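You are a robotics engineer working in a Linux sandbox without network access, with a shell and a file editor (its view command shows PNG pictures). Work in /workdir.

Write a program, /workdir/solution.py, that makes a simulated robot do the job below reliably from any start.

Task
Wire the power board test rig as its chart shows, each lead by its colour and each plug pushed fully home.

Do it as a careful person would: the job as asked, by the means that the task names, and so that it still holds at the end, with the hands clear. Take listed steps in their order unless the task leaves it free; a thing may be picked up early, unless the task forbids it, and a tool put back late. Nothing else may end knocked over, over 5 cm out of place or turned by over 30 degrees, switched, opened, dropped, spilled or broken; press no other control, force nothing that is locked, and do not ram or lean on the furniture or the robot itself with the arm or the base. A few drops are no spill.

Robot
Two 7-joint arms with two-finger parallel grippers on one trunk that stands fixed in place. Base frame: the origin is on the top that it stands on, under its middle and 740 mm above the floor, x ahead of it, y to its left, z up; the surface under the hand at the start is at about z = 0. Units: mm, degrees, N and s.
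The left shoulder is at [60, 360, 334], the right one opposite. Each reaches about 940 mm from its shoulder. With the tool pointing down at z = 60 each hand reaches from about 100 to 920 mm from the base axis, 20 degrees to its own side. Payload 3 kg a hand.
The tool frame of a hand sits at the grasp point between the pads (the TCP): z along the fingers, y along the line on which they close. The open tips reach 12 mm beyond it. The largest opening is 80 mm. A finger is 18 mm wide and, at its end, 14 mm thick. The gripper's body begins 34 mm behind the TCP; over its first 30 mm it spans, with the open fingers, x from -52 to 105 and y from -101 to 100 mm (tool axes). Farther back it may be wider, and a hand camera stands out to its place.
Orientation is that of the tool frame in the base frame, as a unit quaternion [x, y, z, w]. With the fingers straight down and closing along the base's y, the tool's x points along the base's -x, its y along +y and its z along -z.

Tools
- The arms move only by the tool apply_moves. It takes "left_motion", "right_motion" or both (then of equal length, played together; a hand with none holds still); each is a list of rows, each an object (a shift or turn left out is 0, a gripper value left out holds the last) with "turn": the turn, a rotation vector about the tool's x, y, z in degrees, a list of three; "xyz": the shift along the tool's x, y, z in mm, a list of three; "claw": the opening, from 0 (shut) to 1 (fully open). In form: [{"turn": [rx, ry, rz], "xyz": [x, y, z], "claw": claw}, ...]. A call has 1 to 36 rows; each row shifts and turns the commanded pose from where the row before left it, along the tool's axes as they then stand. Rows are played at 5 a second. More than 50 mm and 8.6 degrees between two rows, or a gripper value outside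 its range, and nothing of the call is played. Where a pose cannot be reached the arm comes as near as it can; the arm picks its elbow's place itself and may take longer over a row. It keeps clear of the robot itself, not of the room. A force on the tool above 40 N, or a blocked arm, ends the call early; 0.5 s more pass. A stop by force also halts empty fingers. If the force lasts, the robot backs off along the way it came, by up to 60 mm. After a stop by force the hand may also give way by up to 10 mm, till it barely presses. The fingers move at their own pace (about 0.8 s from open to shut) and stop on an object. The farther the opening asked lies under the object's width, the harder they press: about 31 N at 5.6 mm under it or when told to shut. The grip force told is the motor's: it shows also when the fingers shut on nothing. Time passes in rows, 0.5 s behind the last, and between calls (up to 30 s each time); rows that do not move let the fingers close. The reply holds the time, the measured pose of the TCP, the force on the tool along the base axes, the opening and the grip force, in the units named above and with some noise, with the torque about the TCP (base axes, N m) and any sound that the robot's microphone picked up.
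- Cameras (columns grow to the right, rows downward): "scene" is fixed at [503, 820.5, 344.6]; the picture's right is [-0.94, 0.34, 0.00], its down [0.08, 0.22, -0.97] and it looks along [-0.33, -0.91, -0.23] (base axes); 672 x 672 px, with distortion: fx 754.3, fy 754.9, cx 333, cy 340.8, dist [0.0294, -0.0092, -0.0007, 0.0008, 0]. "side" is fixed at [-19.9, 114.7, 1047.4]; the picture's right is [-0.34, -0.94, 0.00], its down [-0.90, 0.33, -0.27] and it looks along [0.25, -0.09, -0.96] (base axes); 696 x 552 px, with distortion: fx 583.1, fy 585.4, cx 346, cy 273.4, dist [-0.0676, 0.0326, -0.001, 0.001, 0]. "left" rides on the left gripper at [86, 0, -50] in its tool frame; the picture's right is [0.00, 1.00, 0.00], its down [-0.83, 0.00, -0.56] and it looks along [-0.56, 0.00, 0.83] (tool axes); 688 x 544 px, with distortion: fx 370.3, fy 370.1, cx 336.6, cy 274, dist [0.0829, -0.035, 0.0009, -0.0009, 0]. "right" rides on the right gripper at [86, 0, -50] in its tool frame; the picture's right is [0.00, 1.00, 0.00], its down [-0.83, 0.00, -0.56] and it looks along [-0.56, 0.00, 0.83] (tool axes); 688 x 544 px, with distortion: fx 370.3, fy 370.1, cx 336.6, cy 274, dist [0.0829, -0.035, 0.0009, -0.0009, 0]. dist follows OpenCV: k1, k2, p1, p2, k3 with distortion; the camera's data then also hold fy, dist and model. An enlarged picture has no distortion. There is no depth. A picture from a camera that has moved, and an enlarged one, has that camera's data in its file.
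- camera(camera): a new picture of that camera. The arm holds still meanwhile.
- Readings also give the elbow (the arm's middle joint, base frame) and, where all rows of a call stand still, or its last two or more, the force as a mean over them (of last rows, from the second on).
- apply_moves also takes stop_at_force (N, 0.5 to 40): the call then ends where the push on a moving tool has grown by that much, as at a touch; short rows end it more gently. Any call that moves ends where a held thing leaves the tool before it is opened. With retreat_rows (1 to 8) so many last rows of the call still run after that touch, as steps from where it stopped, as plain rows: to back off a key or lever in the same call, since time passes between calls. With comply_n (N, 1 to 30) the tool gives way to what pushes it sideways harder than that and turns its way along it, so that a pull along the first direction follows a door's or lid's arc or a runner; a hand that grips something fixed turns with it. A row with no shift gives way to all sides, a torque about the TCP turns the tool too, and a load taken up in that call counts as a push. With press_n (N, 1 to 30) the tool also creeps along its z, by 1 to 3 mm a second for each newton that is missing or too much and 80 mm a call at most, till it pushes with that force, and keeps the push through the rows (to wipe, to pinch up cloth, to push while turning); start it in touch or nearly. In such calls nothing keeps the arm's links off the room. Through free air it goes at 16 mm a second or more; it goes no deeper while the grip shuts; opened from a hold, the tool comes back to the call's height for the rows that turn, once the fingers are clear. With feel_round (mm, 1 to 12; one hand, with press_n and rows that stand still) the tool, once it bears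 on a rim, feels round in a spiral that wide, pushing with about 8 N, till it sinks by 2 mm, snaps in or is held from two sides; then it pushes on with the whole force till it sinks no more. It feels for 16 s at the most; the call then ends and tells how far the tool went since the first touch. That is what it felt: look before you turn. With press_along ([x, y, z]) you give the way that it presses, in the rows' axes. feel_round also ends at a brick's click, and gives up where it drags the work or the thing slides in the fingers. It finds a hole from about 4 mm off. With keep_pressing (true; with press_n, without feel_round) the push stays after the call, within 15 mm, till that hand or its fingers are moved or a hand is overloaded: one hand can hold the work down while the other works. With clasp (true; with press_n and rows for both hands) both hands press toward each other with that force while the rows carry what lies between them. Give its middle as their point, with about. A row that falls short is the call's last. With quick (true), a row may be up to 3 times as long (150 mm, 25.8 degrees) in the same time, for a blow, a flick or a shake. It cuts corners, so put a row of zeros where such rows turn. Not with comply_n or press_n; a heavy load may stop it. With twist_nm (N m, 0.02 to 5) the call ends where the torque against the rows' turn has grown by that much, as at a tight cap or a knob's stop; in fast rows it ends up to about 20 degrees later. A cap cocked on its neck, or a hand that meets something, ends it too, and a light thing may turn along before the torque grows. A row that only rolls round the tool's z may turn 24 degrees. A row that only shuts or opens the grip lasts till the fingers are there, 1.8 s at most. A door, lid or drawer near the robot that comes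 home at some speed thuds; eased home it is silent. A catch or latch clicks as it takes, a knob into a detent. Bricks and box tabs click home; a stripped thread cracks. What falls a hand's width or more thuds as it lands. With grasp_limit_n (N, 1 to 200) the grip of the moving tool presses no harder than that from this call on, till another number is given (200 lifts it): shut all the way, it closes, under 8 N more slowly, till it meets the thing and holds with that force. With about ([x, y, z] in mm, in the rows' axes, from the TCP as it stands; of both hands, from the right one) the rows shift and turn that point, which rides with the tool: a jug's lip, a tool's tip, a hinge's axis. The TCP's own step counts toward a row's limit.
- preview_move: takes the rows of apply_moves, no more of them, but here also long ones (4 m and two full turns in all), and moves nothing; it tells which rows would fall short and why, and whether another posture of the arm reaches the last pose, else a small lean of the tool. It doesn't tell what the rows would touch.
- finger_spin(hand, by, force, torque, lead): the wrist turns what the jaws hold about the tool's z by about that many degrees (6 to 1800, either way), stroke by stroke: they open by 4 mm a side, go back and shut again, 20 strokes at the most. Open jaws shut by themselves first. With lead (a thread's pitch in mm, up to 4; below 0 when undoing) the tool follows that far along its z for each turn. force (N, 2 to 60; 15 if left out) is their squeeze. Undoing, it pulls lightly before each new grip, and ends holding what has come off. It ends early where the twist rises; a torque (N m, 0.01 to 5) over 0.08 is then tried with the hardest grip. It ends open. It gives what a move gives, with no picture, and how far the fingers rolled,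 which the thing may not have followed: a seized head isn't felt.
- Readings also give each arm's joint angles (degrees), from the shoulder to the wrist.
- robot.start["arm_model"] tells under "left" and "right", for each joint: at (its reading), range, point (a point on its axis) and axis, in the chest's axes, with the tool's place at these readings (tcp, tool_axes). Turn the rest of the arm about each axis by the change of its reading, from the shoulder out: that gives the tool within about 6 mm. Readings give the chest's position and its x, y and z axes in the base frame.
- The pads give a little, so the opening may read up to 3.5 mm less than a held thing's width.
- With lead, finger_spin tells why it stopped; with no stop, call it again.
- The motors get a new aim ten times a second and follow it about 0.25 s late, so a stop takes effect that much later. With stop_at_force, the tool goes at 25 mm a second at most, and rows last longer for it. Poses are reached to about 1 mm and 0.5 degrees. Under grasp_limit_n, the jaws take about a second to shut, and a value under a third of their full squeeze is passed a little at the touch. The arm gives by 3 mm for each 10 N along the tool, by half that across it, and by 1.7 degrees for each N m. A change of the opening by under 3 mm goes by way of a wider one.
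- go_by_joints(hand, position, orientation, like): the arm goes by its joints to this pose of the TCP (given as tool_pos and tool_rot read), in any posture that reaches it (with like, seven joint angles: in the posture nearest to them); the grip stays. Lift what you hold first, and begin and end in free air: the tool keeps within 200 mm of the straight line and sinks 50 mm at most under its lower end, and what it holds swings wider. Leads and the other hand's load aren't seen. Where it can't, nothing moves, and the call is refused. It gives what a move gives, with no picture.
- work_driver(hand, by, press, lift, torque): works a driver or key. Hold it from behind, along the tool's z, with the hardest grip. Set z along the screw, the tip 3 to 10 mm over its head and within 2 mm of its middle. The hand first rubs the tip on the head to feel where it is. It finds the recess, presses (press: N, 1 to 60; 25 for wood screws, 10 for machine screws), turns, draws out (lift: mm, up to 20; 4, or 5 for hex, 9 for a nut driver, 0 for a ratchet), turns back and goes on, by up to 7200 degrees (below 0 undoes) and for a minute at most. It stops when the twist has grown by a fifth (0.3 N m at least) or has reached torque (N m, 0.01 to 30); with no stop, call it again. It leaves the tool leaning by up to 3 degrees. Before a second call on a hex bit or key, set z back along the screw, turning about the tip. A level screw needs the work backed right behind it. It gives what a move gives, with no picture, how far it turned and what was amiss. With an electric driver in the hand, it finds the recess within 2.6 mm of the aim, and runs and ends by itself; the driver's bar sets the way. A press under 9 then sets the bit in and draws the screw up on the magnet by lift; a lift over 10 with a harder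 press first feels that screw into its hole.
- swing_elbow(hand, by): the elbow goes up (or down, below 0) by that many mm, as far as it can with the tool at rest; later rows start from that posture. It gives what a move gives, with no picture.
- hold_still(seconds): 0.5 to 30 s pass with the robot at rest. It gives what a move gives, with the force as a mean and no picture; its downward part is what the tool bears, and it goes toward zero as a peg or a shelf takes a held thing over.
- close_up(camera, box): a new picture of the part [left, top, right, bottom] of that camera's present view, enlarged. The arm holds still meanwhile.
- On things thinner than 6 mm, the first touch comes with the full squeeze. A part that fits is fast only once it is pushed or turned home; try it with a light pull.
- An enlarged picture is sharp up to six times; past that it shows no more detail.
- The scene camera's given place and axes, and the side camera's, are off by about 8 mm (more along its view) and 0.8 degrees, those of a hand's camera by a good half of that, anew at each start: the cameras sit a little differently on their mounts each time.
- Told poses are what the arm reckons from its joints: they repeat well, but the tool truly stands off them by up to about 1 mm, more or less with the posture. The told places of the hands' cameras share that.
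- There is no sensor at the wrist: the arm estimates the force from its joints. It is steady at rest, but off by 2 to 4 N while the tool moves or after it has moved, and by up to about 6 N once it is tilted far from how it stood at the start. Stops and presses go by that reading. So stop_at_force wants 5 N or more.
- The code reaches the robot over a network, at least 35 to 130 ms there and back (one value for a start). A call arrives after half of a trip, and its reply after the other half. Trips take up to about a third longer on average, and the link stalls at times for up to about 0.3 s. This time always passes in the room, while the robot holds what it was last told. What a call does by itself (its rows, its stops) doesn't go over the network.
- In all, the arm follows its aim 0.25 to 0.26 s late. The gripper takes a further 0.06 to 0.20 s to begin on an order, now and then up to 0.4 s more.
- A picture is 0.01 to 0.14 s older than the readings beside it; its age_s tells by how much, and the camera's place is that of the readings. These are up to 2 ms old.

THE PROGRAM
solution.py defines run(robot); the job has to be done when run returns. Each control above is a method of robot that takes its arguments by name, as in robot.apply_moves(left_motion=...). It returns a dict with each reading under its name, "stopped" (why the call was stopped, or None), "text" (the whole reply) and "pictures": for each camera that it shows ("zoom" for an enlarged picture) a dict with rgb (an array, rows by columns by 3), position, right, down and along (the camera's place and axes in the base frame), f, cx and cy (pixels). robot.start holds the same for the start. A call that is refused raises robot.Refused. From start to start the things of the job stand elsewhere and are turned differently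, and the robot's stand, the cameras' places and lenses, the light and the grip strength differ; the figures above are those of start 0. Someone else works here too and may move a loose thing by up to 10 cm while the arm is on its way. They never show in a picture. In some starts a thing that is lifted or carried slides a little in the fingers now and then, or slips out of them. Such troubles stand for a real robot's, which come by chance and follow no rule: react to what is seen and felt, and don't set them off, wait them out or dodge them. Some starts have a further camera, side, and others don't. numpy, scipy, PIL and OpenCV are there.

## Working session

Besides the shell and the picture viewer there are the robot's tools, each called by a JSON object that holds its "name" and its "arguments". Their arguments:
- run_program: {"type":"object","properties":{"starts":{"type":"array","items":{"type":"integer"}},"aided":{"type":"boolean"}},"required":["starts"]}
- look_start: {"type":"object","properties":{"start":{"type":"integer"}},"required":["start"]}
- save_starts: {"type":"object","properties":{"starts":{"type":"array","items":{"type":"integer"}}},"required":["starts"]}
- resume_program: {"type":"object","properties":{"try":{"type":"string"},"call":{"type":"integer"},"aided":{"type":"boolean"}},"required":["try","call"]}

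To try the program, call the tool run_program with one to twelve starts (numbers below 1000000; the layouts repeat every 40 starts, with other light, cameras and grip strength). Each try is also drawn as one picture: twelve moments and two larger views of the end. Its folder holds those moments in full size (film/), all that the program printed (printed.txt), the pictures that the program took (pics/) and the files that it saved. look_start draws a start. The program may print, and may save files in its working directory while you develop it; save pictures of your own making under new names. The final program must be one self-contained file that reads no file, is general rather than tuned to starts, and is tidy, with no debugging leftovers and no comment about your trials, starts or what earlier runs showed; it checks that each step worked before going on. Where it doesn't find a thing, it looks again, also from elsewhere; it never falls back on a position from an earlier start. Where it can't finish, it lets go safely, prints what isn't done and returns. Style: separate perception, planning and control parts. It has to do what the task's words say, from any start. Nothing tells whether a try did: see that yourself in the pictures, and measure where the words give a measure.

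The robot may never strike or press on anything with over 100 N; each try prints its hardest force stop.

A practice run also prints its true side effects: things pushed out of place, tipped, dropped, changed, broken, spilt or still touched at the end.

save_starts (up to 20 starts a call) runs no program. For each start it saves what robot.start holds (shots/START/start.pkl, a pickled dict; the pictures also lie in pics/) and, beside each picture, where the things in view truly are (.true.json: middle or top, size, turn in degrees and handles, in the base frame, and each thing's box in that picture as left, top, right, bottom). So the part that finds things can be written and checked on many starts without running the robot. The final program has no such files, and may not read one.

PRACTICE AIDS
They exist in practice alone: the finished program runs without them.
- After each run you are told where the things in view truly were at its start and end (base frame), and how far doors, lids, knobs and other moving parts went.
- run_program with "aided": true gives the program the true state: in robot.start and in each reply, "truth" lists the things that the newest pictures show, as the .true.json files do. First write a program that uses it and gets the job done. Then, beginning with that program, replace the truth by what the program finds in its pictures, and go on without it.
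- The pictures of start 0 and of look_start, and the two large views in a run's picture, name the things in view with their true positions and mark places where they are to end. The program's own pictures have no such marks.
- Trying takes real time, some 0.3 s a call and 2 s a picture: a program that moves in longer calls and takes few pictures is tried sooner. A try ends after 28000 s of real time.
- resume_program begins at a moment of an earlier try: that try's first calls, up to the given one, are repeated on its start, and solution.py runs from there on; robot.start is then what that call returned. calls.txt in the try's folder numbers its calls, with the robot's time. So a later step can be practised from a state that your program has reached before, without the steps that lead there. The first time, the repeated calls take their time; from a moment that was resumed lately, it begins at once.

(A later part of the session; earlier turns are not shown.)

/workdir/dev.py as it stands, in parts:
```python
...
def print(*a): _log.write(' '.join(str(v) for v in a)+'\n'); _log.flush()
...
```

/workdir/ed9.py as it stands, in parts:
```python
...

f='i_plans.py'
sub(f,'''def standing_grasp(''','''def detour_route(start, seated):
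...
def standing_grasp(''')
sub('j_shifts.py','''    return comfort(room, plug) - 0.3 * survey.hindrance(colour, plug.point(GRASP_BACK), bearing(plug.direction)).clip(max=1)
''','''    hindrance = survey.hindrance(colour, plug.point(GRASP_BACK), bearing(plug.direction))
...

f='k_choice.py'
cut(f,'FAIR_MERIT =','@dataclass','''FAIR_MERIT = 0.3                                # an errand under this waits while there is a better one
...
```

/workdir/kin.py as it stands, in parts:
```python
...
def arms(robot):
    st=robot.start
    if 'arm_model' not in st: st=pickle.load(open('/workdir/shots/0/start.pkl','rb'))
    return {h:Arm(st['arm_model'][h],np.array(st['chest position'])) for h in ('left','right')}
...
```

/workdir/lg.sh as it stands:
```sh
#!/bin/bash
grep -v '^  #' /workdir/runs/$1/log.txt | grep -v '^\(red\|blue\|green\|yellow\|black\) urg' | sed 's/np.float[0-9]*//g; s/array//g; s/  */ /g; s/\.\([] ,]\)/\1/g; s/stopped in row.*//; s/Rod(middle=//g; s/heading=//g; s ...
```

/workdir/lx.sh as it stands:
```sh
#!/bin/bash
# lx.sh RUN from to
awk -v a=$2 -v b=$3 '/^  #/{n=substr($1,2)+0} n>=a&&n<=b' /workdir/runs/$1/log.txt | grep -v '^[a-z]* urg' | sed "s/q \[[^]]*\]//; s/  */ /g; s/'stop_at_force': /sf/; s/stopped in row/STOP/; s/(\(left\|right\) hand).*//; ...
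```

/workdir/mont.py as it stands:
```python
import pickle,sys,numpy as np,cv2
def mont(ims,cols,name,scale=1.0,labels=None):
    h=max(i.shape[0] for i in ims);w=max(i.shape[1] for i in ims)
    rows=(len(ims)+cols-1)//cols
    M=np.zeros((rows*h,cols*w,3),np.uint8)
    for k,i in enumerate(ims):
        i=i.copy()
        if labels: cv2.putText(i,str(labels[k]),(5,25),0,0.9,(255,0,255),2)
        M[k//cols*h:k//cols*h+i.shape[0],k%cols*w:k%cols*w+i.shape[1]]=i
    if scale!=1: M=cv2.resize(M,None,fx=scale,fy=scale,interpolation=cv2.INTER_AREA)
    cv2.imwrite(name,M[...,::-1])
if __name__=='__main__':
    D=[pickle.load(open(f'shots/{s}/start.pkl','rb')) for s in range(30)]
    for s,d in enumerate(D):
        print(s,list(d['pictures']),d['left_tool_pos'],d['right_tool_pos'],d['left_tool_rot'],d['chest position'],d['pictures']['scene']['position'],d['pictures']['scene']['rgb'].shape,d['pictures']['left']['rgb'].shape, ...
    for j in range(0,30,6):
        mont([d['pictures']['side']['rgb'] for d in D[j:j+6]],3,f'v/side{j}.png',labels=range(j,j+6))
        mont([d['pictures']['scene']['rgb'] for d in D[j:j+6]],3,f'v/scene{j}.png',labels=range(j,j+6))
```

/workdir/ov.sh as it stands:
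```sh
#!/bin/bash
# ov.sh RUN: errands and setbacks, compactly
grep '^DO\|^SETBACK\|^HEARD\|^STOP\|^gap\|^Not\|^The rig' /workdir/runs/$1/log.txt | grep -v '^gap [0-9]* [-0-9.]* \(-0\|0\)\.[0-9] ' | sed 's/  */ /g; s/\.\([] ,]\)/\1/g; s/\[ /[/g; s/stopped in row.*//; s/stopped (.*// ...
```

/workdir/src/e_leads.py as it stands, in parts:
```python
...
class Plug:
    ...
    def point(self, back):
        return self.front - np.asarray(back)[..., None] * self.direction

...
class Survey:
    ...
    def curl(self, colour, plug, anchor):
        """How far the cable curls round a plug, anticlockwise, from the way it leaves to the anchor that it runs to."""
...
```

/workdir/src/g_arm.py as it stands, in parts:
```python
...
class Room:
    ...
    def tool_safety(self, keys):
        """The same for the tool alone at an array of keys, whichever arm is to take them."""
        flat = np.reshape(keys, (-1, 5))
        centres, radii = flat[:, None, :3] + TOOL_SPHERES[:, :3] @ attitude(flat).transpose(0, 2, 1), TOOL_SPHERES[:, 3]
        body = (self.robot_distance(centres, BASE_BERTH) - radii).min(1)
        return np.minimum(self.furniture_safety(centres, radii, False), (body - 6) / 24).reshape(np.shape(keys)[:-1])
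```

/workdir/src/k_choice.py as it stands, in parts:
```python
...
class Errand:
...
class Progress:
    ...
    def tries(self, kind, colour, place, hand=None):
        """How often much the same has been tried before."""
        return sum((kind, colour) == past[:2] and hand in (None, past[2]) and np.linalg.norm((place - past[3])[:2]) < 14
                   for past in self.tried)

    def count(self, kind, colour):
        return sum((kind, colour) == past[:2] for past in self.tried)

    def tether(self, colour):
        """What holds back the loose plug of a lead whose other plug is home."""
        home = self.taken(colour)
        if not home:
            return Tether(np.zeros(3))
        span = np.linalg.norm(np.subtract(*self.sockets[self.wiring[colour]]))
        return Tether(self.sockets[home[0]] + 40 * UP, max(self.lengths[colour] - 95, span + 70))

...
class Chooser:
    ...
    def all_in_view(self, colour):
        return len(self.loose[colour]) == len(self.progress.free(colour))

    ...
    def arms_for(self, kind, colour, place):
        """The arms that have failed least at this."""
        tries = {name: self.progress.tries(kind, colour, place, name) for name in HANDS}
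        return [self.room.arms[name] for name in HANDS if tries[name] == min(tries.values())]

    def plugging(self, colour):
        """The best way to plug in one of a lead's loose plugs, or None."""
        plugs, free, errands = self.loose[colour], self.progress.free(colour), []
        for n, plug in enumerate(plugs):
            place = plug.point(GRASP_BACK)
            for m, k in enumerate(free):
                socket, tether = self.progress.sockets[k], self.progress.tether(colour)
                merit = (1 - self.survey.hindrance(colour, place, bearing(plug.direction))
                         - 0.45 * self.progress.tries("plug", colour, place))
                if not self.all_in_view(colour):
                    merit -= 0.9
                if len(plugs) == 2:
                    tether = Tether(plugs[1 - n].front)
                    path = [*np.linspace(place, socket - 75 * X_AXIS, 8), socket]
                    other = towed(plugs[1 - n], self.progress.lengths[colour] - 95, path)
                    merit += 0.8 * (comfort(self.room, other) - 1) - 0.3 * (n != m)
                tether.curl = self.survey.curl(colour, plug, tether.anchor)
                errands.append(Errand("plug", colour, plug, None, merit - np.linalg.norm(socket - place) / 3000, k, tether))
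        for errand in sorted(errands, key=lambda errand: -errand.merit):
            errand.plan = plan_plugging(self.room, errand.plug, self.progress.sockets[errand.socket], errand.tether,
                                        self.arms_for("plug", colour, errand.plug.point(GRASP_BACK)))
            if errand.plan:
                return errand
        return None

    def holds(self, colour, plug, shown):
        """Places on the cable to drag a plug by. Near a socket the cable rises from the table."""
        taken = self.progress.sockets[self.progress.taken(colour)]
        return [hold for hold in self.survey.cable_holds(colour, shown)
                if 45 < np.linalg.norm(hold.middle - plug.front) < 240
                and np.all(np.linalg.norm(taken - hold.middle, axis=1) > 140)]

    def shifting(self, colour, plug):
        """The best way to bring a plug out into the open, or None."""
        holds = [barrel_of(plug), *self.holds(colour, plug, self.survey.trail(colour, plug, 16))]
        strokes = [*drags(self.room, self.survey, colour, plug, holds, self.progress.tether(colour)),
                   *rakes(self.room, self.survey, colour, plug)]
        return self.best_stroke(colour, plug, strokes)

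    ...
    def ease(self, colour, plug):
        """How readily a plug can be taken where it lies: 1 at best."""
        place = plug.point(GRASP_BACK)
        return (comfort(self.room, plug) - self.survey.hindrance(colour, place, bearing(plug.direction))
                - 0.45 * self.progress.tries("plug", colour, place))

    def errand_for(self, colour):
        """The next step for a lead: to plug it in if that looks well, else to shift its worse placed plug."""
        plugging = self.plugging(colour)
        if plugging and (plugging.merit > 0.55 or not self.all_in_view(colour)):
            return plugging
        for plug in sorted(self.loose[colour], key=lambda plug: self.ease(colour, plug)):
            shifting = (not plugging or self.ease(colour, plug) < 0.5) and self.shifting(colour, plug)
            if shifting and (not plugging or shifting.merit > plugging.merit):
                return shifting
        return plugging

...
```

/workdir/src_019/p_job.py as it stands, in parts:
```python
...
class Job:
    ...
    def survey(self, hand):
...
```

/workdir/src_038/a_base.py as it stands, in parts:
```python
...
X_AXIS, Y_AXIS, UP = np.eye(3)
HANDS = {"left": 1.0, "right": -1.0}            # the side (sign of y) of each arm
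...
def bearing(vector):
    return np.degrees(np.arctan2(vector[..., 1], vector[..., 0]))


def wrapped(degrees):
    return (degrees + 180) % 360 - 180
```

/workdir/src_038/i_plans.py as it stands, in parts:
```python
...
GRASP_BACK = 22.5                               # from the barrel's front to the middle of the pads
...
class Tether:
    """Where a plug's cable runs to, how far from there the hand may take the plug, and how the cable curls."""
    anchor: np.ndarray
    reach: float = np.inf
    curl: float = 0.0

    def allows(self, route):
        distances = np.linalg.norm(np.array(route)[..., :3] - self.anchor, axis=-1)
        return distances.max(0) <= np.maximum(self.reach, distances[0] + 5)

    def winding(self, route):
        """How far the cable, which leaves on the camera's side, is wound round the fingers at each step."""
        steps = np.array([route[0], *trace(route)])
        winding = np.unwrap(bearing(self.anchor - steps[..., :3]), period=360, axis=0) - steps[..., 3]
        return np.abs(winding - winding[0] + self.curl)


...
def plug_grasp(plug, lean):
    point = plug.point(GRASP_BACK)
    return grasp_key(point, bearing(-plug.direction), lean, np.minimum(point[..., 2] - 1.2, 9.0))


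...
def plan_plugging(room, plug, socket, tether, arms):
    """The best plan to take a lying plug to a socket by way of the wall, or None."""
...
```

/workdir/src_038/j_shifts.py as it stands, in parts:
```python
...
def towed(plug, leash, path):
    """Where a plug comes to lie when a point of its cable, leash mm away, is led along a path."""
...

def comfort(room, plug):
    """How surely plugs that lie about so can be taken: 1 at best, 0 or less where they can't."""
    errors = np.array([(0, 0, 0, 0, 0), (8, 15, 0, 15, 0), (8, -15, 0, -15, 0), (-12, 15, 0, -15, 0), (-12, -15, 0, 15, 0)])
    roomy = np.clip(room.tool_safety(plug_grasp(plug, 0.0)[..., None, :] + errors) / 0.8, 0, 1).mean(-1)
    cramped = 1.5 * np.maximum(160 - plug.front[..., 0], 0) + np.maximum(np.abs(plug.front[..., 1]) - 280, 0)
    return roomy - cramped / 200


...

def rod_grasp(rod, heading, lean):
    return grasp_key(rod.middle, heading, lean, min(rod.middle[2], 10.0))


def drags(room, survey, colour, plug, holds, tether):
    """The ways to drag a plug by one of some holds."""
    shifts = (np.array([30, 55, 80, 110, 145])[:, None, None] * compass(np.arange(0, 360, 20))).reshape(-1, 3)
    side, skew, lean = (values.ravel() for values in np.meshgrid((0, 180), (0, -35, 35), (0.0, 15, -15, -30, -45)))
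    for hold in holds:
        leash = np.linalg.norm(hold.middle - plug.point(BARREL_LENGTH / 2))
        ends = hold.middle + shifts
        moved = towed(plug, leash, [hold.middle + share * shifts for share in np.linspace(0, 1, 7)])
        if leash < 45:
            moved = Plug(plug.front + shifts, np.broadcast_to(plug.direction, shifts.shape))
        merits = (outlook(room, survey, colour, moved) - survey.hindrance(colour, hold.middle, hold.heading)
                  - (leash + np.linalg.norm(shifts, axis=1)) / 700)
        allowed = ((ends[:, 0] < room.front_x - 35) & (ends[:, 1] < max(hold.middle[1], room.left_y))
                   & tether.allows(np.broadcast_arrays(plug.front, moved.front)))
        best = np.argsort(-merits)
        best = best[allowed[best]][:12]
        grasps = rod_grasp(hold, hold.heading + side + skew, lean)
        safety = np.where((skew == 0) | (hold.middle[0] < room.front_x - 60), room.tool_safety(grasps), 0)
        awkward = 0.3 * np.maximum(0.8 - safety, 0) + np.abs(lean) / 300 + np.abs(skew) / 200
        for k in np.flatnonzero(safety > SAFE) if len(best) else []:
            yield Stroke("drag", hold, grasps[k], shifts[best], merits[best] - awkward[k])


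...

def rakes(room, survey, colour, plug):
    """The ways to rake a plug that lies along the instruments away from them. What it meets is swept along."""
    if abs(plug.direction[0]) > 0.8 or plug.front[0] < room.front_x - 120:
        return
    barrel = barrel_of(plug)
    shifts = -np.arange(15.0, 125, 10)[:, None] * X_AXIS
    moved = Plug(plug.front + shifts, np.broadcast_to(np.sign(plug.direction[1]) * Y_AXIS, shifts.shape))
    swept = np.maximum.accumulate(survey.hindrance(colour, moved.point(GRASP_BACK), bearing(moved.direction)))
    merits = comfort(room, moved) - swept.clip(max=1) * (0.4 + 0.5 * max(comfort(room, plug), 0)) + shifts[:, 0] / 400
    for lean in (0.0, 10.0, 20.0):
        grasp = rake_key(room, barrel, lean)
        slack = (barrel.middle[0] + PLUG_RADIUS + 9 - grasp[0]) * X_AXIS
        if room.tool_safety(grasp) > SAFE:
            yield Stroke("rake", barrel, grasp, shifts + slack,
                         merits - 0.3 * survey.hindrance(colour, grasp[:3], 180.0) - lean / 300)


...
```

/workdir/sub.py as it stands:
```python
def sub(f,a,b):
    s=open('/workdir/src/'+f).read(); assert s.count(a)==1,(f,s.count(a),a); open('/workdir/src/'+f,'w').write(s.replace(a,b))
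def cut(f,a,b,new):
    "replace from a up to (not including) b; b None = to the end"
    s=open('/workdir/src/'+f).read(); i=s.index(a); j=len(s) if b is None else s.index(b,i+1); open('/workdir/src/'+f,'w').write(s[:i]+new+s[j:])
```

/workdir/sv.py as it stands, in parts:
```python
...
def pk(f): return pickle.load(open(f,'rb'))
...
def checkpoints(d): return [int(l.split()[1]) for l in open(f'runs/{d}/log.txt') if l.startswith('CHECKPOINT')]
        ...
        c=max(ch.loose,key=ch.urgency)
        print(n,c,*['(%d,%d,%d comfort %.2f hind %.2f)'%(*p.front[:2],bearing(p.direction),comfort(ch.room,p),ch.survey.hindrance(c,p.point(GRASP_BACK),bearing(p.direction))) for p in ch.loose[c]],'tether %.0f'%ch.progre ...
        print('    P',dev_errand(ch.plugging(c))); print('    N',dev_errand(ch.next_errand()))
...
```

```bash
cd /workdir && cat > /tmp/p.py <<'E'
from sub import *
sub('i_plans.py','''    curl: float = 0.0

''','''    curl: float = 0.0
    goal: np.ndarray = None                     # the plug's own socket, once the anchor is the lead's other one

''')
cut('j_shifts.py','def comfort(','def rod_grasp','''def cramp(arm, points):
    """How cramped an arm is at points near its own base: 0 is not at all, from 1 on it cannot work there."""
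    return np.clip((310 - np.linalg.norm((points - arm.points[0])[..., :2], axis=-1)) / 45, 0, 1.5)


def finishing_trouble(room, plug, tether):
    """How hard it will be to take a lead's second plug to its socket: 0 is not at all, from 1 on it can't be done.

    The hand has to turn as the cable unwinds. The arm on the first plug's side can turn far, the other only a little.
    """
    if tether.goal is None:
        return 0.0
    side, towards = np.sign((tether.anchor - tether.goal)[1]), bearing(tether.anchor - plug.front)
    turn = 180 - side * (towards - wrapped(towards - bearing(-plug.direction)))
    return np.min([cramp(arm, plug.point(GRASP_BACK)) + cramp(arm, tether.goal - 70 * X_AXIS)
                   + (HANDS[name] != side) * np.maximum(turn - 40, 0) / 50 for name, arm in room.arms.items()], 0)


def comfort(room, plug, tether):
    """How surely plugs that lie about so can be plugged in: 1 at best, 0 or less where they can't."""
    errors = np.array([(0, 0, 0, 0, 0), (8, 15, 0, 15, 0), (8, -15, 0, -15, 0),
                       (-12, 15, 0, -15, 0), (-12, -15, 0, 15, 0)])
    roomy = np.clip(room.tool_safety(plug_grasp(plug, 0.0)[..., None, :] + errors) / 0.8, 0, 1).mean(-1)
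    remote = 1.5 * np.maximum(160 - plug.front[..., 0], 0) + np.maximum(np.abs(plug.front[..., 1]) - 280, 0)
    return roomy - remote / 200 - 0.5 * finishing_trouble(room, plug, tether)


def outlook(room, survey, colour, plug, tether):
    """How well it would be for plugs to lie so."""
    hindrance = survey.hindrance(colour, plug.point(GRASP_BACK), bearing(plug.direction))
    return comfort(room, plug, tether) - 0.3 * hindrance.clip(max=1) + (150 - np.abs(plug.front[..., 1])) / 2500


''')
sub('j_shifts.py','''        merits = (outlook(room, survey, colour, moved) - survey''','''        merits = (outlook(room, survey, colour, moved, tether) - survey''')
sub('j_shifts.py','def rakes(room, survey, colour, plug):','def rakes(room, survey, colour, plug, tether):')
sub('j_shifts.py','''    merits = comfort(room, moved) - swept.clip(max=1) * (0.4 + 0.5 * max(comfort(room, plug), 0)) + shifts[:, 0] / 400
''','''    at_stake = 0.4 + 0.5 * max(comfort(room, plug, tether), 0)
    merits = comfort(room, moved, tether) - at_stake * swept.clip(max=1) + shifts[:, 0] / 400
''')
sub('k_choice.py','''        span = np.linalg.norm(np.subtract(*self.sockets[self.wiring[colour]]))
        return Tether(self.sockets[home[0]] + 40 * UP, max(self.lengths[colour] - 95, span + 70))''','''        first, goal = self.sockets[home + self.free(colour)]
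        return Tether(first + 40 * UP, max(self.lengths[colour] - 95, np.linalg.norm(first - goal) + 70), goal=goal)''')
cut('k_choice.py','    def plugging(self, colour):','    def holds(','''    def sequel(self, colour, place, socket, other, goal):
        """How well it will go with the other plug, once the first has gone from a place to a socket: 0 at best."""
        other = towed(other, self.progress.lengths[colour] - 95, [*np.linspace(place, socket - 75 * X_AXIS, 8), socket])
        finisher = self.room.arms["left" if socket[1] > goal[1] else "right"]
        return (0.8 * (comfort(self.room, other, Tether(socket)) - 1) - cramp(finisher, goal - 70 * X_AXIS).clip(max=1)
                - 0.2 * finishing_trouble(self.room, other, Tether(socket, goal=goal)).clip(max=1))

    def plugging(self, colour):
        """The best way to plug in one of a lead's loose plugs, or None."""
        plugs, free, errands = self.loose[colour], self.progress.free(colour), []
        sockets = self.progress.sockets[free]
        for n, plug in enumerate(plugs):
            place = plug.point(GRASP_BACK)
            for m, socket in enumerate(sockets):
                tether = self.progress.tether(colour)
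                merit = (1 - self.survey.hindrance(colour, place, bearing(plug.direction))
                         - 0.45 * self.progress.tries("plug", colour, place) - np.linalg.norm(socket - place) / 3000)
                if not self.all_in_view(colour):
                    merit -= 0.9
                if len(plugs) == 2:
                    tether = Tether(plugs[1 - n].front)
                    merit += self.sequel(colour, place, socket, plugs[1 - n], sockets[1 - m]) - 0.3 * (n != m)
                tether.curl = self.survey.curl(colour, plug, tether.anchor)
                errands.append(Errand("plug", colour, plug, None, merit, free[m], tether))
        for errand in sorted(errands, key=lambda errand: -errand.merit):
            errand.plan = plan_plugging(self.room, errand.plug, self.progress.sockets[errand.socket], errand.tether,
                                        self.arms_for("plug", colour, errand.plug.point(GRASP_BACK)))
            if errand.plan:
                return errand
        return None

''')
sub('k_choice.py','''        strokes = [*drags(self.room, self.survey, colour, plug, holds, self.progress.tether(colour)),
                   *rakes(self.room, self.survey, colour, plug)]''','''        tether = self.progress.tether(colour)
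        strokes = [*drags(self.room, self.survey, colour, plug, holds, tether),
                   *rakes(self.room, self.survey, colour, plug, tether)]''')
sub('k_choice.py','''        return (comfort(self.room, plug) - self.survey.hindrance(colour, place, bearing(plug.direction))
                - 0.45 * self.progress.tries("plug", colour, place))''','''        return (comfort(self.room, plug, self.progress.tether(colour)) - 0.45 * self.progress.tries("plug", colour, place)
                - self.survey.hindrance(colour, place, bearing(plug.direction)))''')
sub('k_choice.py','''            shifting = (not plugging or self.ease(colour, plug) < 0.5) and self.shifting(colour, plug)''','''            wanted = not plugging or plugging.merit < 0 or self.ease(colour, plug) < 0.5
            shifting = wanted and self.shifting(colour, plug)''')
E
python3 /tmp/p.py; sed -i 's/comfort(ch.room,p)/comfort(ch.room,p,ch.progress.tether(c))/' sv.py; time python3 sv.py 038_start4 554 590 608 1041 1210 1228
```

```text
548 red (194,84,110 comfort 0.65 hind 0.00) (185,-216,-130 comfort 0.93 hind 0.23) tether inf
    P plug right m 0.30/0.29 plug [195.  84.] s 0 at [203.  61.  15. -70.  10.] to [ 241.  182.   79. -180.  -10.]
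    N plug right m 0.30/0.29 plug [195.  84.] s 0 at [203.  61.  15. -70.  10.] to [ 241.  182.   79. -180.  -10.]
585 red (187,-133,-100 comfort 0.41 hind 0.00) tether 227
    P None
    N drag left m 0.60/0.60 plug [ 187. -134.] s None at [ 190. -120.   12. -100.    0.] to [ 185.  -90.   18. -100.    0.]
603 red (163,-136,-120 comfort 0.34 hind 0.21) tether 227
    P None
    N drag left m 0.32/0.32 plug [ 164. -137.] s None at [183. -97.  14.  80. -15.] to [198. -71.  20.  80. -15.]
1036 red (152,-78,160 comfort 0.94 hind 0.32) (207,-197,50 comfort 0.13 hind 0.80) tether inf
    P None
    N drag left m 0.53/0.53 plug [ 207. -197.] s None at [ 218. -105.   14.  160.   15.] to [246. -95.  20. 160.  15.]
1205 red (172,-130,-149 comfort 0.56 hind 0.14) tether 227
    P None
    N drag left m 0.41/0.41 plug [ 172. -130.] s None at [248. -75.  14. 200.  15.] to [221. -27.  20. 200.  15.]
1223 red (170,-95,-170 comfort 0.74 hind 0.39) tether 227
    P None
    N drag left m 0.68/0.68 plug [170. -95.] s None at [234. -68.  12. 200.   0.] to [239. -38.  18. 200.   0.]
real	0m26.901s
user	0m24.982s
sys	0m0.386s
```

View /workdir/v/a.png

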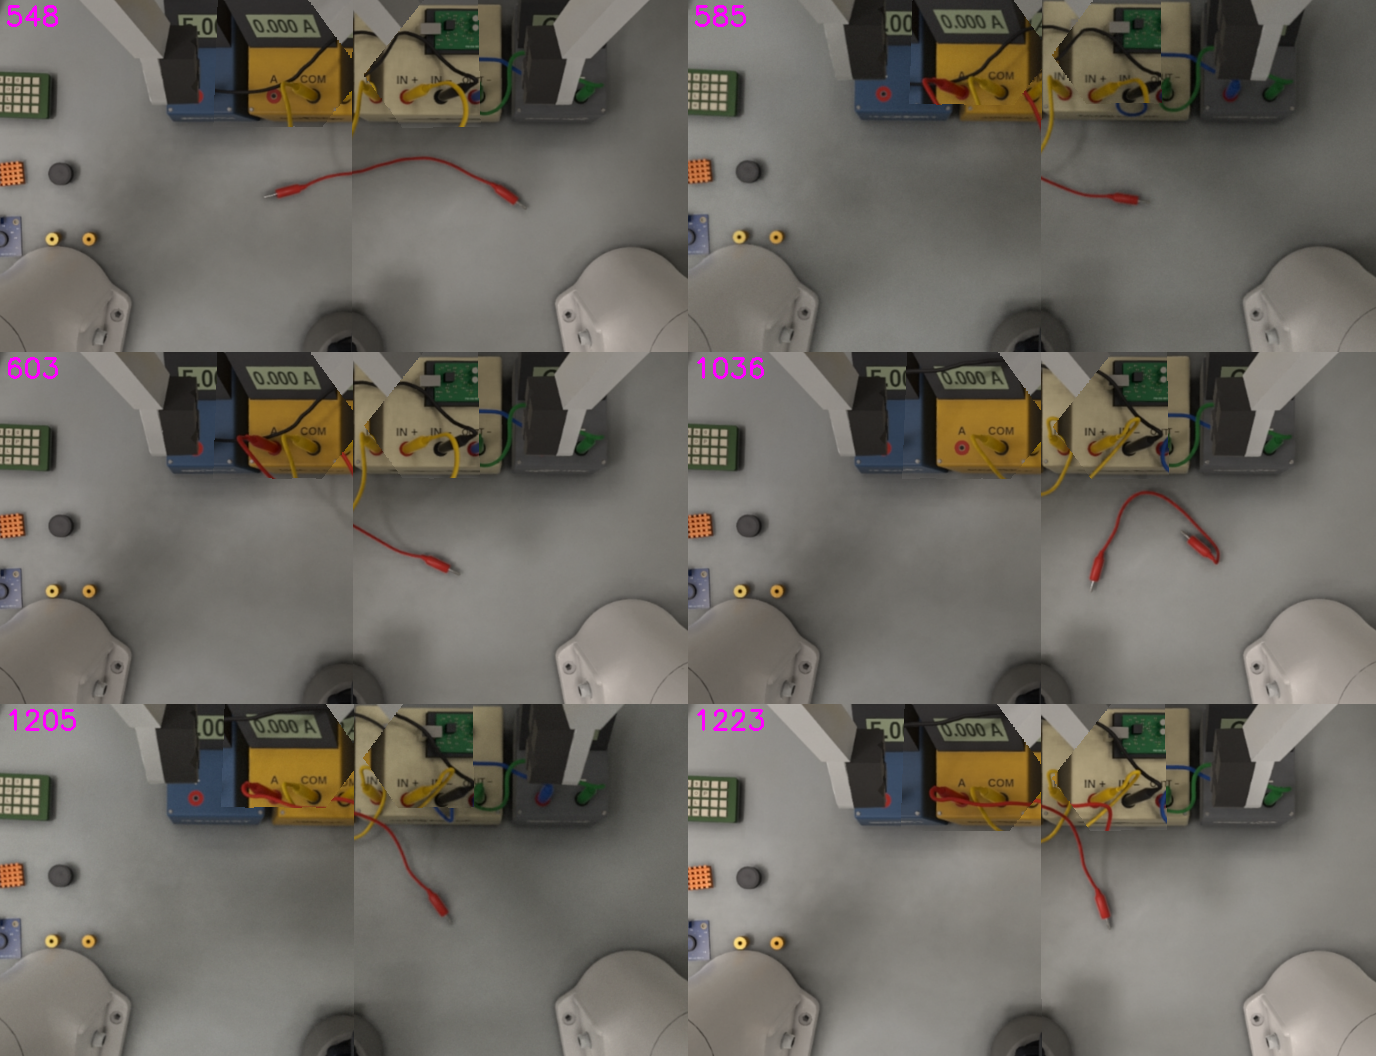

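```bash
cd /workdir && cat > /tmp/p.py <<'E'
from sub import *
sub('j_shifts.py','''                   + (HANDS[name] != side) * np.maximum(turn - 40, 0) / 50 for name, arm in room.arms.items()], 0)''','''                   + np.maximum(turn - (220 if HANDS[name] == side else 40), 0) / 50
                   for name, arm in room.arms.items()], 0)''')
E
python3 /tmp/p.py; ./ov.sh 038_start5 140 | head -60; grep '^fit\|^rod\|^insert\|^slid' runs/038_start5/log.txt | head -50 | sed 's/np.float[0-9]*//g; s/array//g; s/  */ /g'
```

```text
32 yellow drag right 0.33 [186 349] at [188 179 12 290 0] to [213 36 18 290 0]
  ! 33 drag>find_hold>look_closely>travel the right arm finds no way
39 yellow drag right 0.31 [195 346] at [188 228 12 295 0] to [213 85 18 295 0]
  ! 40 drag>find_hold>look_closely>travel the right arm finds no way
47 black rake left 0.80 [270 -176] at [276 -162 13 180 0] to [247 -162 13 180 0]
65 black plug left 0.94 [250 -184] s 5 at [250 -161 13 90 0] to [237 7 71 180 -10]
  ! 71 plug_in>pick_up the black plug is not where it was seen
80 black plug right 0.69 [224 249] s 1 at [224 225 15 -90 10] to [240 238 79 -180 -10]
  ! 81 plug_in>pick_up>look_closely>travel the right arm finds no way
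88 black drag right 0.63 [222 249] at [229 181 12 90 0] to [252 162 18 90 0]
  ! 110 choose>look_over_table>park>travel_to>travel the right arm finds no way
115 black plug left 0.89 [246 -198] s 5 at [246 -175 13 90 0] to [237 7 71 180 -10]
  ! 123 plug_in>pick_up the black plug is not where it was seen
131 black plug right 0.65 [246 230] s 1 at [246 208 13 -90 0] to [238 238 71 -180 -10]
  ! 132 plug_in>pick_up>look_closely>travel the right arm finds no way
139 black drag left 0.84 [244 -197] at [246 -183 12 -100 0] to [241 -154 18 -100 0]
162 black plug right 0.98 [237 250] s 1 at [245 229 13 -70 0] to [238 238 71 -180 -10]
  ! 163 plug_in>pick_up>look_closely>travel the right arm finds no way
170 black rake left 0.96 [248 -171] at [265 -157 13 180 0] to [247 -157 13 180 0]
188 black drag right 0.82 [237 250] at [242 237 12 290 0] to [237 208 18 290 0]
  ! 189 drag>find_hold>look_closely>travel the right arm finds no way
195 black plug left 0.91 [224 -170] s 5 at [228 -146 15 80 10] to [239 7 79 180 -10]
  ! 199 plug_in>pick_up>look_closely>travel>call>call go_by_joints was refused: it found no way there; nothing moved
  ! 201 withdraw>rise>nudge>try_to_follow>play>call>call apply_moves was refused: row 1 steps farther than a row can; nothing moved
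207 black drag right 0.67 [207 -163] at [235 -121 12 240 0] to [250 -95 18 240 0]
226 black plug left 0.82 [234 -142] s 5 at [241 -120 13 70 0] to [237 7 71 180 -10]
  ! 252 plug_in>find_hole the pin did not find the hole
260 black plug left 0.84 [224 -137] s 5 at [228 -115 13 80 0] to [237 7 71 180 -10]
  ! 283 push_home>make_sure_of_hold the fingers stand 0.0 mm apart, which is not what they should hold
  ! 286 look_from>travel_to the right arm has no safe posture at [156 5 259 180 10]
  ! 286 look_from>travel_to>travel the right arm finds no way
gap 289 5.0 None 1.00 []
295 green plug left 0.87 [192 -161] s 9 at [196 -139 13 80 0] to [236 -184 71 180 -10]
  ! 323 look_from>travel_to the left arm has no safe posture at [150 -150 258 180 10]
331 green plug right 0.96 [232 29] s 7 at [240 8 13 -70 0] to [236 -70 71 -180 -10]
372 black drag left 0.78 [275 -92] at [236 -42 12 120 0] to [227 12 18 120 0]
  ! 378 drag>find_hold the black lead is not where it was seen
385 black drag left 0.69 [275 -91] at [214 -6 12 110 0] to [228 73 18 110 0]
  ! 391 drag>find_hold the black lead is not where it was seen
398 black drag right 0.38 [254 308] at [215 218 12 285 0] to [240 75 18 285 0]
  ! 399 drag>find_hold>look_closely>travel the right arm finds no way
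406 black drag left 0.80 [285 -92] at [242 -60 12 130 0] to [215 -12 18 130 0]
  ! 416 drag the left hand was 
  ! 426 look_from>travel_to>travel>call>call go_by_joints was refused: it found no way there; nothing moved
429 red plug right 0.94 [148 211] s 0 at [148 187 15 -90 10] to [240 282 79 -180 -10]
  ! 430 plug_in>pick_up>look_closely>travel the right arm finds no way
436 blue drag left 0.33 [157 32] at [165 -35 15 100 -30] to [179 -114 21 100 -30]
455 yellow drag right 0.67 [195 28] at [184 90 12 90 0] to [245 141 18 90 0]
477 yellow plug left 0.53 [239 75] s 4 at [243 97 13 80 0] to [237 45 71 180 -10]
515 yellow plug right 0.53 [186 237] s 3 at [194 215 13 -70 0] to [237 116 71 -180 -10]
  ! 516 plug_in>pick_up>look_closely>travel the right arm finds no way
523 yellow drag right 0.43 [186 238] at [199 194 12 100 0] to [226 146 18 100 0]
  ! 537 look_from>travel_to>travel the right arm finds no way
542 yellow plug right 0.98 [287 141] s 3 at [264 137 15 -170 10] to [239 116 79 -180 -10]
  ! 543 plug_in>pick_up>look_closely>travel the right arm finds no way
549 yellow plug right 0.92 [228 193] s 3 at [220 172 13 -110 0] to [237 116 71 -180 -10]
587 blue plug right 0.75 [171 -48] s 6 at [175 -70 13 -80 0] to [236 -31 71 -180 -10]
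  ! 600 plug_in>carry there is no way to the socket from here
608 black drag left 0.82 [270 -61] at [226 -27 14 140 15] to [198 -16 20 140 15]
  ! 614 drag>find_hold the black lead is not where it was seen
rod [ 260.8 -163.5 5.5] -88 [-6.9 -1.2 0. ] 0.84
fit [ 255.1 -177.3 5.5] [ 4.3 -99.9 0. ] 0.08 (([ 3.8, 3.7, -0.5]), -0.6, 90)
rod [227.8 181.2 14.7] 98 [-1. 0. 12.5] 0.87
fit [ 251.3 -192.9 5.5] [ -6.2 -99.8 0. ] 0.13 (([ 4.7, 3.1, -0.5]), 0.5, 90)
rod [ 248. -183.8 8. ] -92 [ 2. -0.3 2.5] 0.82
rod [ 239.5 -157.2 5.5] -98 [-8. 0. 0.] 0.76
rod [ 234.1 -120.8 4.7] 68 [-0.9 0.5 2.5] 0.94
fit [ 231.2 -136.4 -5.7] [-41.6 -90.9 0. ] 0.76 (([ 0.1, -0. , -11.7]), -2.6, 89)
slid 0.1
insert [ -6.9 -0.1 -29.2] fail
fit [ 232.6 -135.8 -1.9] [-26.6 -96.4 -0.1] 0.83 (([ 0.5, -0.1, -7.9]), -3.5, 88)
slid 0.2
insert [-3.2 -4.8 4.5] ok
fit [ 187.9 -150.7 5.5] [-30.1 -95.4 0. ] 0.82 (([ 1. , 4. , -0.5]), -1.5, 90)
slid -3.4
insert [ 0.1 -2.3 -0.2] ok
fit [236.9 26.3 5.5] [-40.9 91.3 0. ] 0.79 (([-0.2, -1.1, -0.5]), 1.1, 90)
slid 2.0
insert [-1.1 2.5 -6. ] ok
rod [237.1 -42. 2.2] 120 [0.9 0.5 0. ] 0.24
rod [219.4 -4.2 2.2] 94 [5.6 2.1 0. ] 0.33
rod [246.3 -56.8 2.2] 130 [3.8 3.2 0. ] 0.38
rod [168.7 -26.6 2.2] 100 [4.9 0.9 0. ] 0.67
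rod [183.8 90. 9.7] 90 [0. 0. 7.5] 0.89
fit [239.1 81.4 5.5] [-23.5 -97.2 0. ] 0.78 (([ 0.7, 3.2, -0.5]), -1.6, 90)
slid 3.1
insert [-0.9 -0.4 -1.4] ok
rod [199.7 193.9 14.7] 100 [ 1. 0.2 12.5] 0.96
fit [227.2 191.5 5.5] [36.7 93. 0. ] 0.75 (([-1.4, -1. , -0.5]), 20.4, 90)
slid -1.5
insert [ 0. 1.6 -4.7] ok
fit [168.6 -47.4 5.5] [-16. 98.7 0. ] 0.75 (([-1.3, -2.3, -0.5]), 1.2, 90)
rod [232. -24.9 2.2] 124 [3.2 3.8 0. ] 0.24
fit [ 132.6 -106.9 5.5] [ -6.3 -99.8 0. ] 0.81 (([ 0. , 3.1, -0.5]), 4.4, 90)
slid 6.2
insert [-0.3 -0.5 -4.6] ok
rod [211.4 27.8 17.2] 92 [ 8.9 1.6 15. ] 0.50
fit [262.9 -53.4 5.5] [ 70.6 -70.8 0. ] 0.13 (([ 1. , 4.5, -0.5]), -2.1, 88)
rod [200.7 82.2 4.7] 88 [ 2. -0.3 2.5] 0.97
```

```bash
cd /workdir && ./lx.sh 038_start5 65 72; ./lx.sh 038_start5 226 236; cat > t23.py <<'E'
from sv import *
from mont import mont
d='038_start5'; S=pk(f'runs/{d}/state{checkpoints(d)[0]}.pkl'); print(S['_hands']['left']['mount'],S['_hands']['right']['mount'])
ims=[];L=[]
for n in map(int,sys.argv[1:]):
    P=pk(f'runs/{d}/p{n}.pkl'); h=list(P['pictures'])[0]; ims.append(P['pictures'][h]['rgb']); L.append(n)
mont(ims,2,'v/a.png',labels=L)
E
ls runs/038_start5/p{6,7}?.pkl runs/038_start5/p2{2,3}?.pkl
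```

```text
 #65 go_by l 0 [489.7, 330.4, 540.2] F [-1.2, -1.4, -1.1] w 19.6
DO 65 black plug left m 0.94/0.71 plug [ 250. -184.] s 5 at [ 250. -161. 13. 90. 0.] to [237. 7. 71. 180. -10.]
 #66 l 1 [489.6, 330.0, 539.9] F [-0.9, -2.1, -0.5] w 16.7
 #67 go_by l 0 [329.8, -161.3, 224.8] F [-1.7, -0.3, -0.9] w 16.7
 #68 camera left
 #69 l 3 [250.1, -160.5, 225.2] F [-1.0, 0.6, -1.4] w 16.7
 #70 l 9 {sf18.0} [250.0, -161.4, 97.9] F [-0.9, -0.6, -1.0] w 16.7
 #71 camera left
fit [ 255.1 -177.3 5.5] [ 4.3 -99.9 0. ] 0.08 (array([ 3.8, 3.7, -0.5]), -0.6, 90)
SETBACK 71 plug_in>pick_up the black plug is not where it was seen
 #72 l 1 [250.0, -161.4, 98.2] F [-1.1, -0.6, -0.9] w 19.6
 #226 go_by r 0 [490.1, -330.4, 540.3] F [-1.9, -1.9, -0.3] w 20.4
DO 226 black plug left m 0.82/0.73 plug [ 234. -142.] s 5 at [ 241. -120. 13. 70. 0.] to [237. 7. 71. 180. -10.]
 #227 l 1 [489.7, 329.7, 540.1] F [-0.3, 0.2, 0.2] w 17.4
 #228 go_by l 0 [316.2, -148.1, 224.2] F [0.2, 0.1, -0.8] w 17.4
 #229 camera left
 #230 l 3 [241.4, -119.6, 225.6] F [0.9, -0.6, 1.3] w 17.4
 #231 l 9 {sf18.0} [240.8, -121.7, 98.7] F [-0.3, 0.7, -1.1] w 17.4
 #232 camera left
fit [ 231.2 -136.4 -5.7] [-41.6 -90.9 0. ] 0.76 (array([ 0.1, -0. , -11.7]), -2.6, 89)
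 #233 l 10 {sf14} [240.6, -115.8, 30.0] F [-0.5, 0.8, -0.4] w 17.4
 #234 l 6 {sf14} [240.3, -116.1, 13.6] F [-0.4, 0.8, -1.8] w 17.4
 #235 l 2 {'grasp_limit_n': 200.0} [240.3, -116.2, 13.7] F [-0.3, 0.7, -1.8] w 10.6
 #236 l 5 {sf18.0} [240.4, -115.8, 63.3] F [0.4, -0.6, -1.5] w 10.6
runs/038_start5/p223.pkl
runs/038_start5/p225.pkl
runs/038_start5/p229.pkl
runs/038_start5/p232.pkl
runs/038_start5/p62.pkl
runs/038_start5/p64.pkl
runs/038_start5/p68.pkl
runs/038_start5/p71.pkl
runs/038_start5/p76.pkl
runs/038_start5/p79.pkl
```

```bash
cd /workdir && python3 t23.py 68 71 229 232
```

```text
[-2.07 -7.15 11.17 -0.05  0.47  1.65] [-2.26 -1.2   4.04 -0.16  0.06 -1.45]
```

View /workdir/v/a.png

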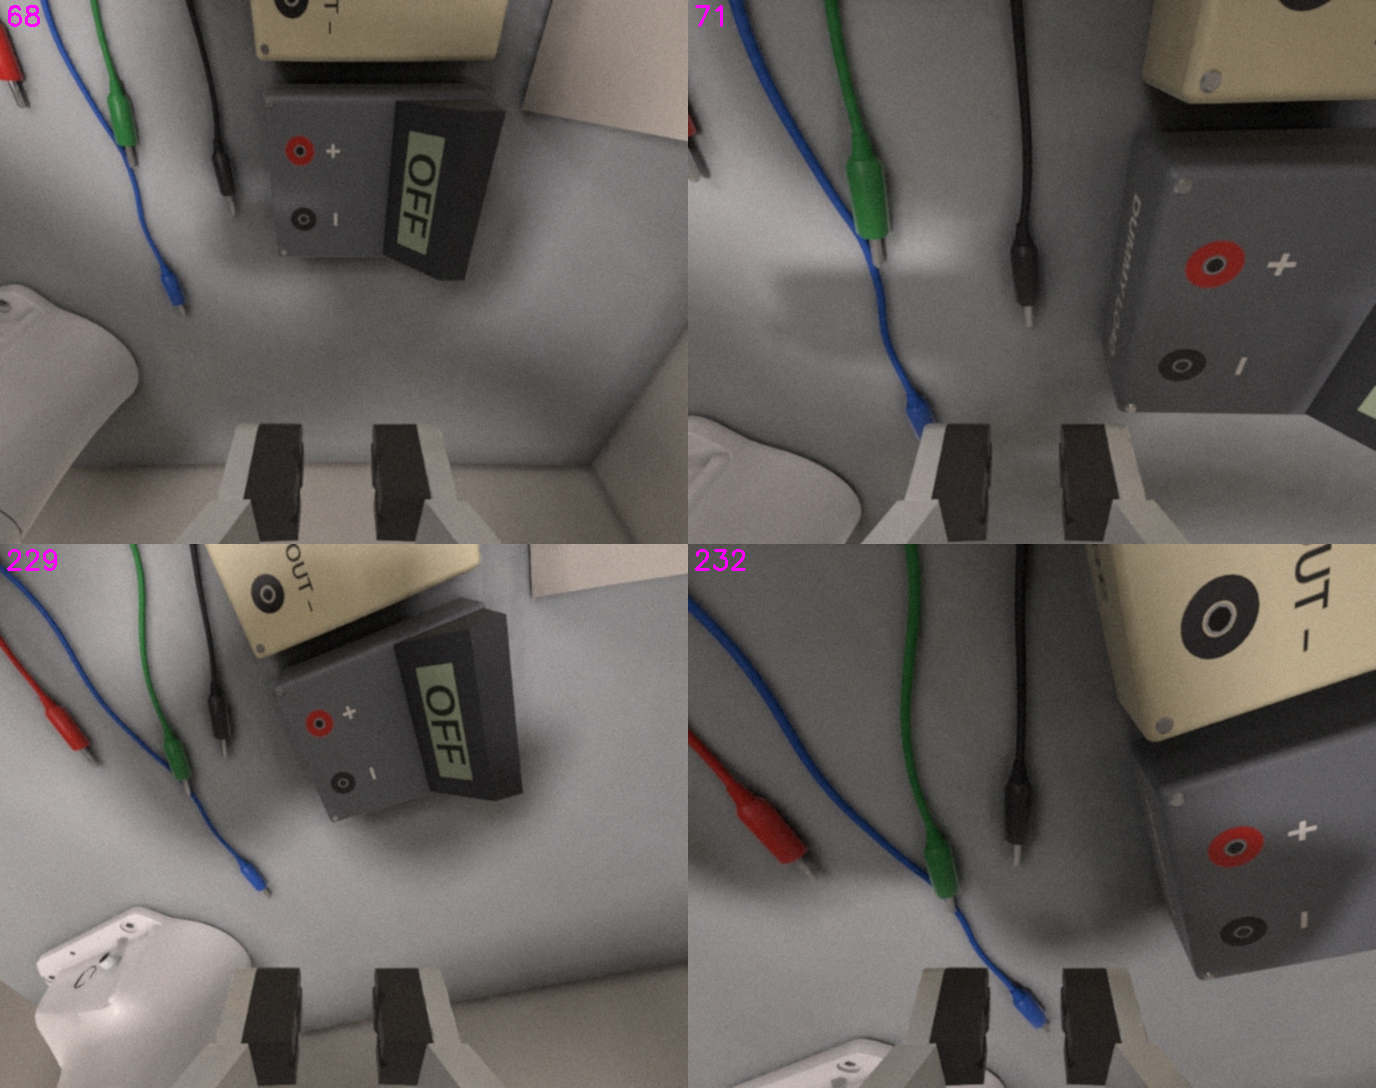

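```bash
cd /workdir && cat > t24.py <<'E'
from sv import *
for d in sorted(glob.glob('runs/038_*')+glob.glob('runs/024_*')):
    d=d[5:]
    try: S=pk(f'runs/{d}/state{checkpoints(d)[0]}.pkl')
    except Exception: continue
    L,R=S['_hands']['left'],S['_hands']['right']
    cams=[l.split()[2] for l in open(f'runs/{d}/log.txt').read().split('CHECKPOINT')[0].splitlines() if ' camera ' in l]
    print('%-12s'%d,L['mount'].round(1),R['mount'].round(1),'L-R',(L['sockets']-R['sockets']).mean(0).round(1),'z %.1f %.1f'%(L['sockets'][:,2].mean(),R['sockets'][:,2].mean()),'x %.0f'%L['sockets'][:,0].mean(),cams.count('left'),cams.count('right'))
E
python3 t24.py; ./lx.sh 038_start5 1 32 | cut -c1-110
```

```text
024_start1   [ 2.5  2.6  0.4 -0.2 -0.3  0.2] [-0.1 -2.2 14.1  0.2 -0.6 -0. ] L-R [ 1.4 -1.7  0.2] z 42.6 42.4 x 358 5 5
024_start10  [-2.2  1.7  0.2  0.1 -0.   0.9] [ 0.8 -1.3 -2.9 -0.1 -0.3 -0. ] L-R [-1.1  0.2 -1.5] z 41.3 42.8 x 357 5 5
024_start11  [ 3.5 -2.7  3.5 -0.3 -0.5 -0.4] [ 0.5 -1.6  2.  -0.1 -0.1  0. ] L-R [-1.5  0.1  0.1] z 42.3 42.2 x 357 5 5
024_start15  [ 1.9  3.2  0.3  0.1 -0.4  0.2] [-6.   0.7 -7.2  0.1 -1.   0.7] L-R [-0.7  0.5  0.5] z 42.9 42.4 x 358 5 5
024_start2   [-3.7 -0.1  6.2  0.6 -0.1 -0.1] [ 0.1 -3.7 -4.9  0.3  0.6  0.3] L-R [-0.   1.   0.5] z 42.5 42.0 x 308 5 5
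024_start20  [ 2.5 -0.6  1.7  0.2 -0.   0.2] [-2.6 -2.1 -0.7  0.5  0.4 -0.3] L-R [-0.1 -1.   0.3] z 42.8 42.5 x 358 5 5
024_start27  [-1.9  2.   0.2 -0.2  0.1  0.1] [-4.8 -0.9  4.3  0.2  0.6 -0.4] L-R [ 0.5  0.6 -0.5] z 42.1 42.5 x 358 5 5
024_start4   [2.4 3.6 0.2 0.  0.4 0.8] [ 2.3 -2.1  9.   0.1  0.2  0.9] L-R [-1.5  0.6  0.6] z 42.6 42.0 x 307 5 5
038_start1   [ 0.6  4.1  0.2 -0.   0.   0.2] [-1.  -2.4 15.5  0.2 -0.4 -0.2] L-R [ 1.4 -1.3  0. ] z 42.3 42.3 x 358 5 5
038_start10  [-1.  -0.  -1.8 -0.2 -0.2  0.4] [-0.4 -2.2 -2.  -0.1 -0.1 -0.5] L-R [-1.2 -0.1 -0.3] z 42.3 42.5 x 357 5 5
038_start13  [ 2.6  4.5 -0.4  0.3 -0.  -0.5] [ 1.3  1.6  2.  -0.4  0.1  0.1] L-R [-0.3  2.  -0.9] z 42.0 43.0 x 358 5 5
038_start14  [-1.3  1.4  4.3  0.2 -0.   0.2] [ 5.   4.8 -4.6  0.4 -0.5  0.5] L-R [-0.  -1.1 -0.3] z 42.3 42.6 x 358 5 5
038_start16  [-0.2 -2.4  1.3  0.   0.1 -0. ] [ 1.4  0.8 -5.1 -0.3 -0.2  1.1] L-R [-1.7  0.7 -0.1] z 42.4 42.4 x 356 5 5
038_start17  [ 0.4  1.4 -7.2  0.1  0.5  0. ] [-1.5 -2.2 -4.3 -0.2  0.2  0.3] L-R [-1.4 -1.5  0.4] z 42.6 42.2 x 358 5 5
038_start18  [  1.9  -3.4 -19.3  -0.    0.7   0.4] [ 1.5  1.5 -4.4  0.   0.2 -0.6] L-R [-0.5 -1.2  0.4] z 42.4 42.0 x 357 5 5
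038_start19  [  3.    0.9 -13.9   0.    0.1   0.1] [ 5.2 -1.9  4.8 -0.2 -0.1 -0.7] L-R [-0.1 -0.9 -0.2] z 42.2 42.4 x 308 5 5
038_start20  [ 2.5 -1.6  0.8  0.1 -0.   0.1] [-3.9 -3.6 -0.7  0.3  0.5 -0.8] L-R [-0.3 -0.7  0.4] z 42.8 42.4 x 358 5 5
038_start21  [-1.2  3.6 11.8 -0.   0.1  0.1] [ 2.4  3.2  9.  -0.5 -0.1 -0. ] L-R [-0.7 -0.4 -0.1] z 42.3 42.4 x 357 5 5
038_start4   [ 2.6  3.  -0.9 -0.   0.3  0.6] [ 2.3 -4.1  6.4 -0.1  0.2  0.8] L-R [-1.5 -0.  -0.5] z 42.7 43.2 x 307 5 5
038_start5   [-2.1 -7.2 11.2 -0.   0.5  1.6] [-2.3 -1.2  4.  -0.2  0.1 -1.5] L-R [ 1.8  2.3 -2. ] z 40.5 42.5 x 308 5 5
 #1 l 1 [503.4, 308.6, 306.3] F [0.2, 0.1, -0.4] w 20.3
 #2 l 4 [470.2, 308.3, 480.6] F [-1.9, 0.8, 0.0] w 20.3
 #3 r 1 [556.9, -52.8, 342.2] F [-1.3, -0.2, -0.1] w 20.4
 #4 r 5 [470.0, -52.9, 480.8] F [-1.6, -1.5, -0.7] w 20.4
 #5 go_by r 0 [489.7, -330.4, 539.9] F [1.6, -1.2, 0.7] w 20.4
 #6 go_by l 0 [251.7, -0.1, 396.6] F [-0.1, 0.3, -0.7] w 20.3
 #7 camera left
 #8 go_by l 0 [293.2, 63.2, 334.2] F [-1.5, 0.4, -0.5] w 20.3
 #9 camera left
 #10 go_by l 0 [389.3, 42.3, 356.7] F [-2.0, -0.5, -1.4] w 20.3
 #11 camera left
 #12 go_by l 0 [293.7, 21.3, 334.2] F [-1.9, 0.0, -0.4] w 20.3
 #13 camera left
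 #14 go_by l 0 [236.7, 42.4, 396.6] F [-0.9, 0.2, -2.3] w 20.3
 #15 camera left
 #16 go_by l 0 [490.1, 330.2, 539.9] F [0.2, 0.1, -1.5] w 20.3
 #17 go_by r 0 [437.9, -87.3, 444.6] F [2.7, -0.5, -1.1] w 20.4
 #18 go_by r 0 [293.4, 64.0, 334.2] F [1.0, -2.2, 0.1] w 20.4
 #19 camera right
 #20 go_by r 0 [389.1, 41.7, 356.5] F [0.2, -3.1, 0.3] w 20.4
 #21 camera right
 #22 go_by r 0 [293.7, 20.9, 334.0] F [0.9, -2.8, -0.4] w 20.4
 #23 camera right
 #24 go_by r 0 [236.3, 42.6, 396.2] F [0.2, -0.8, 0.3] w 20.4
 #25 camera right
 #26 go_by r 0 [355.7, 40.9, 380.4] F [-0.5, -2.7, -0.8] w 20.4
 #27 camera right
CHECKPOINT 27 [] t 30.9 cpu 4
 #28 go_by r 0 [244.3, 150.4, 289.6] F [2.0, -2.4, -1.1] w 20.4
 #29 camera right
 #30 go_by r 0 [244.3, -179.8, 290.0] F [0.6, -1.2, 0.3] w 20.4
 #31 camera right
 #32 go_by r 0 [489.8, -330.2, 540.4] F [1.2, -1.6, -1.2] w 20.4
DO 32 yellow drag right m 0.33/0.33 plug [186. 349.] s None at [188. 179. 12. 290. 0.] to [213. 36. 18. 290. 0
```

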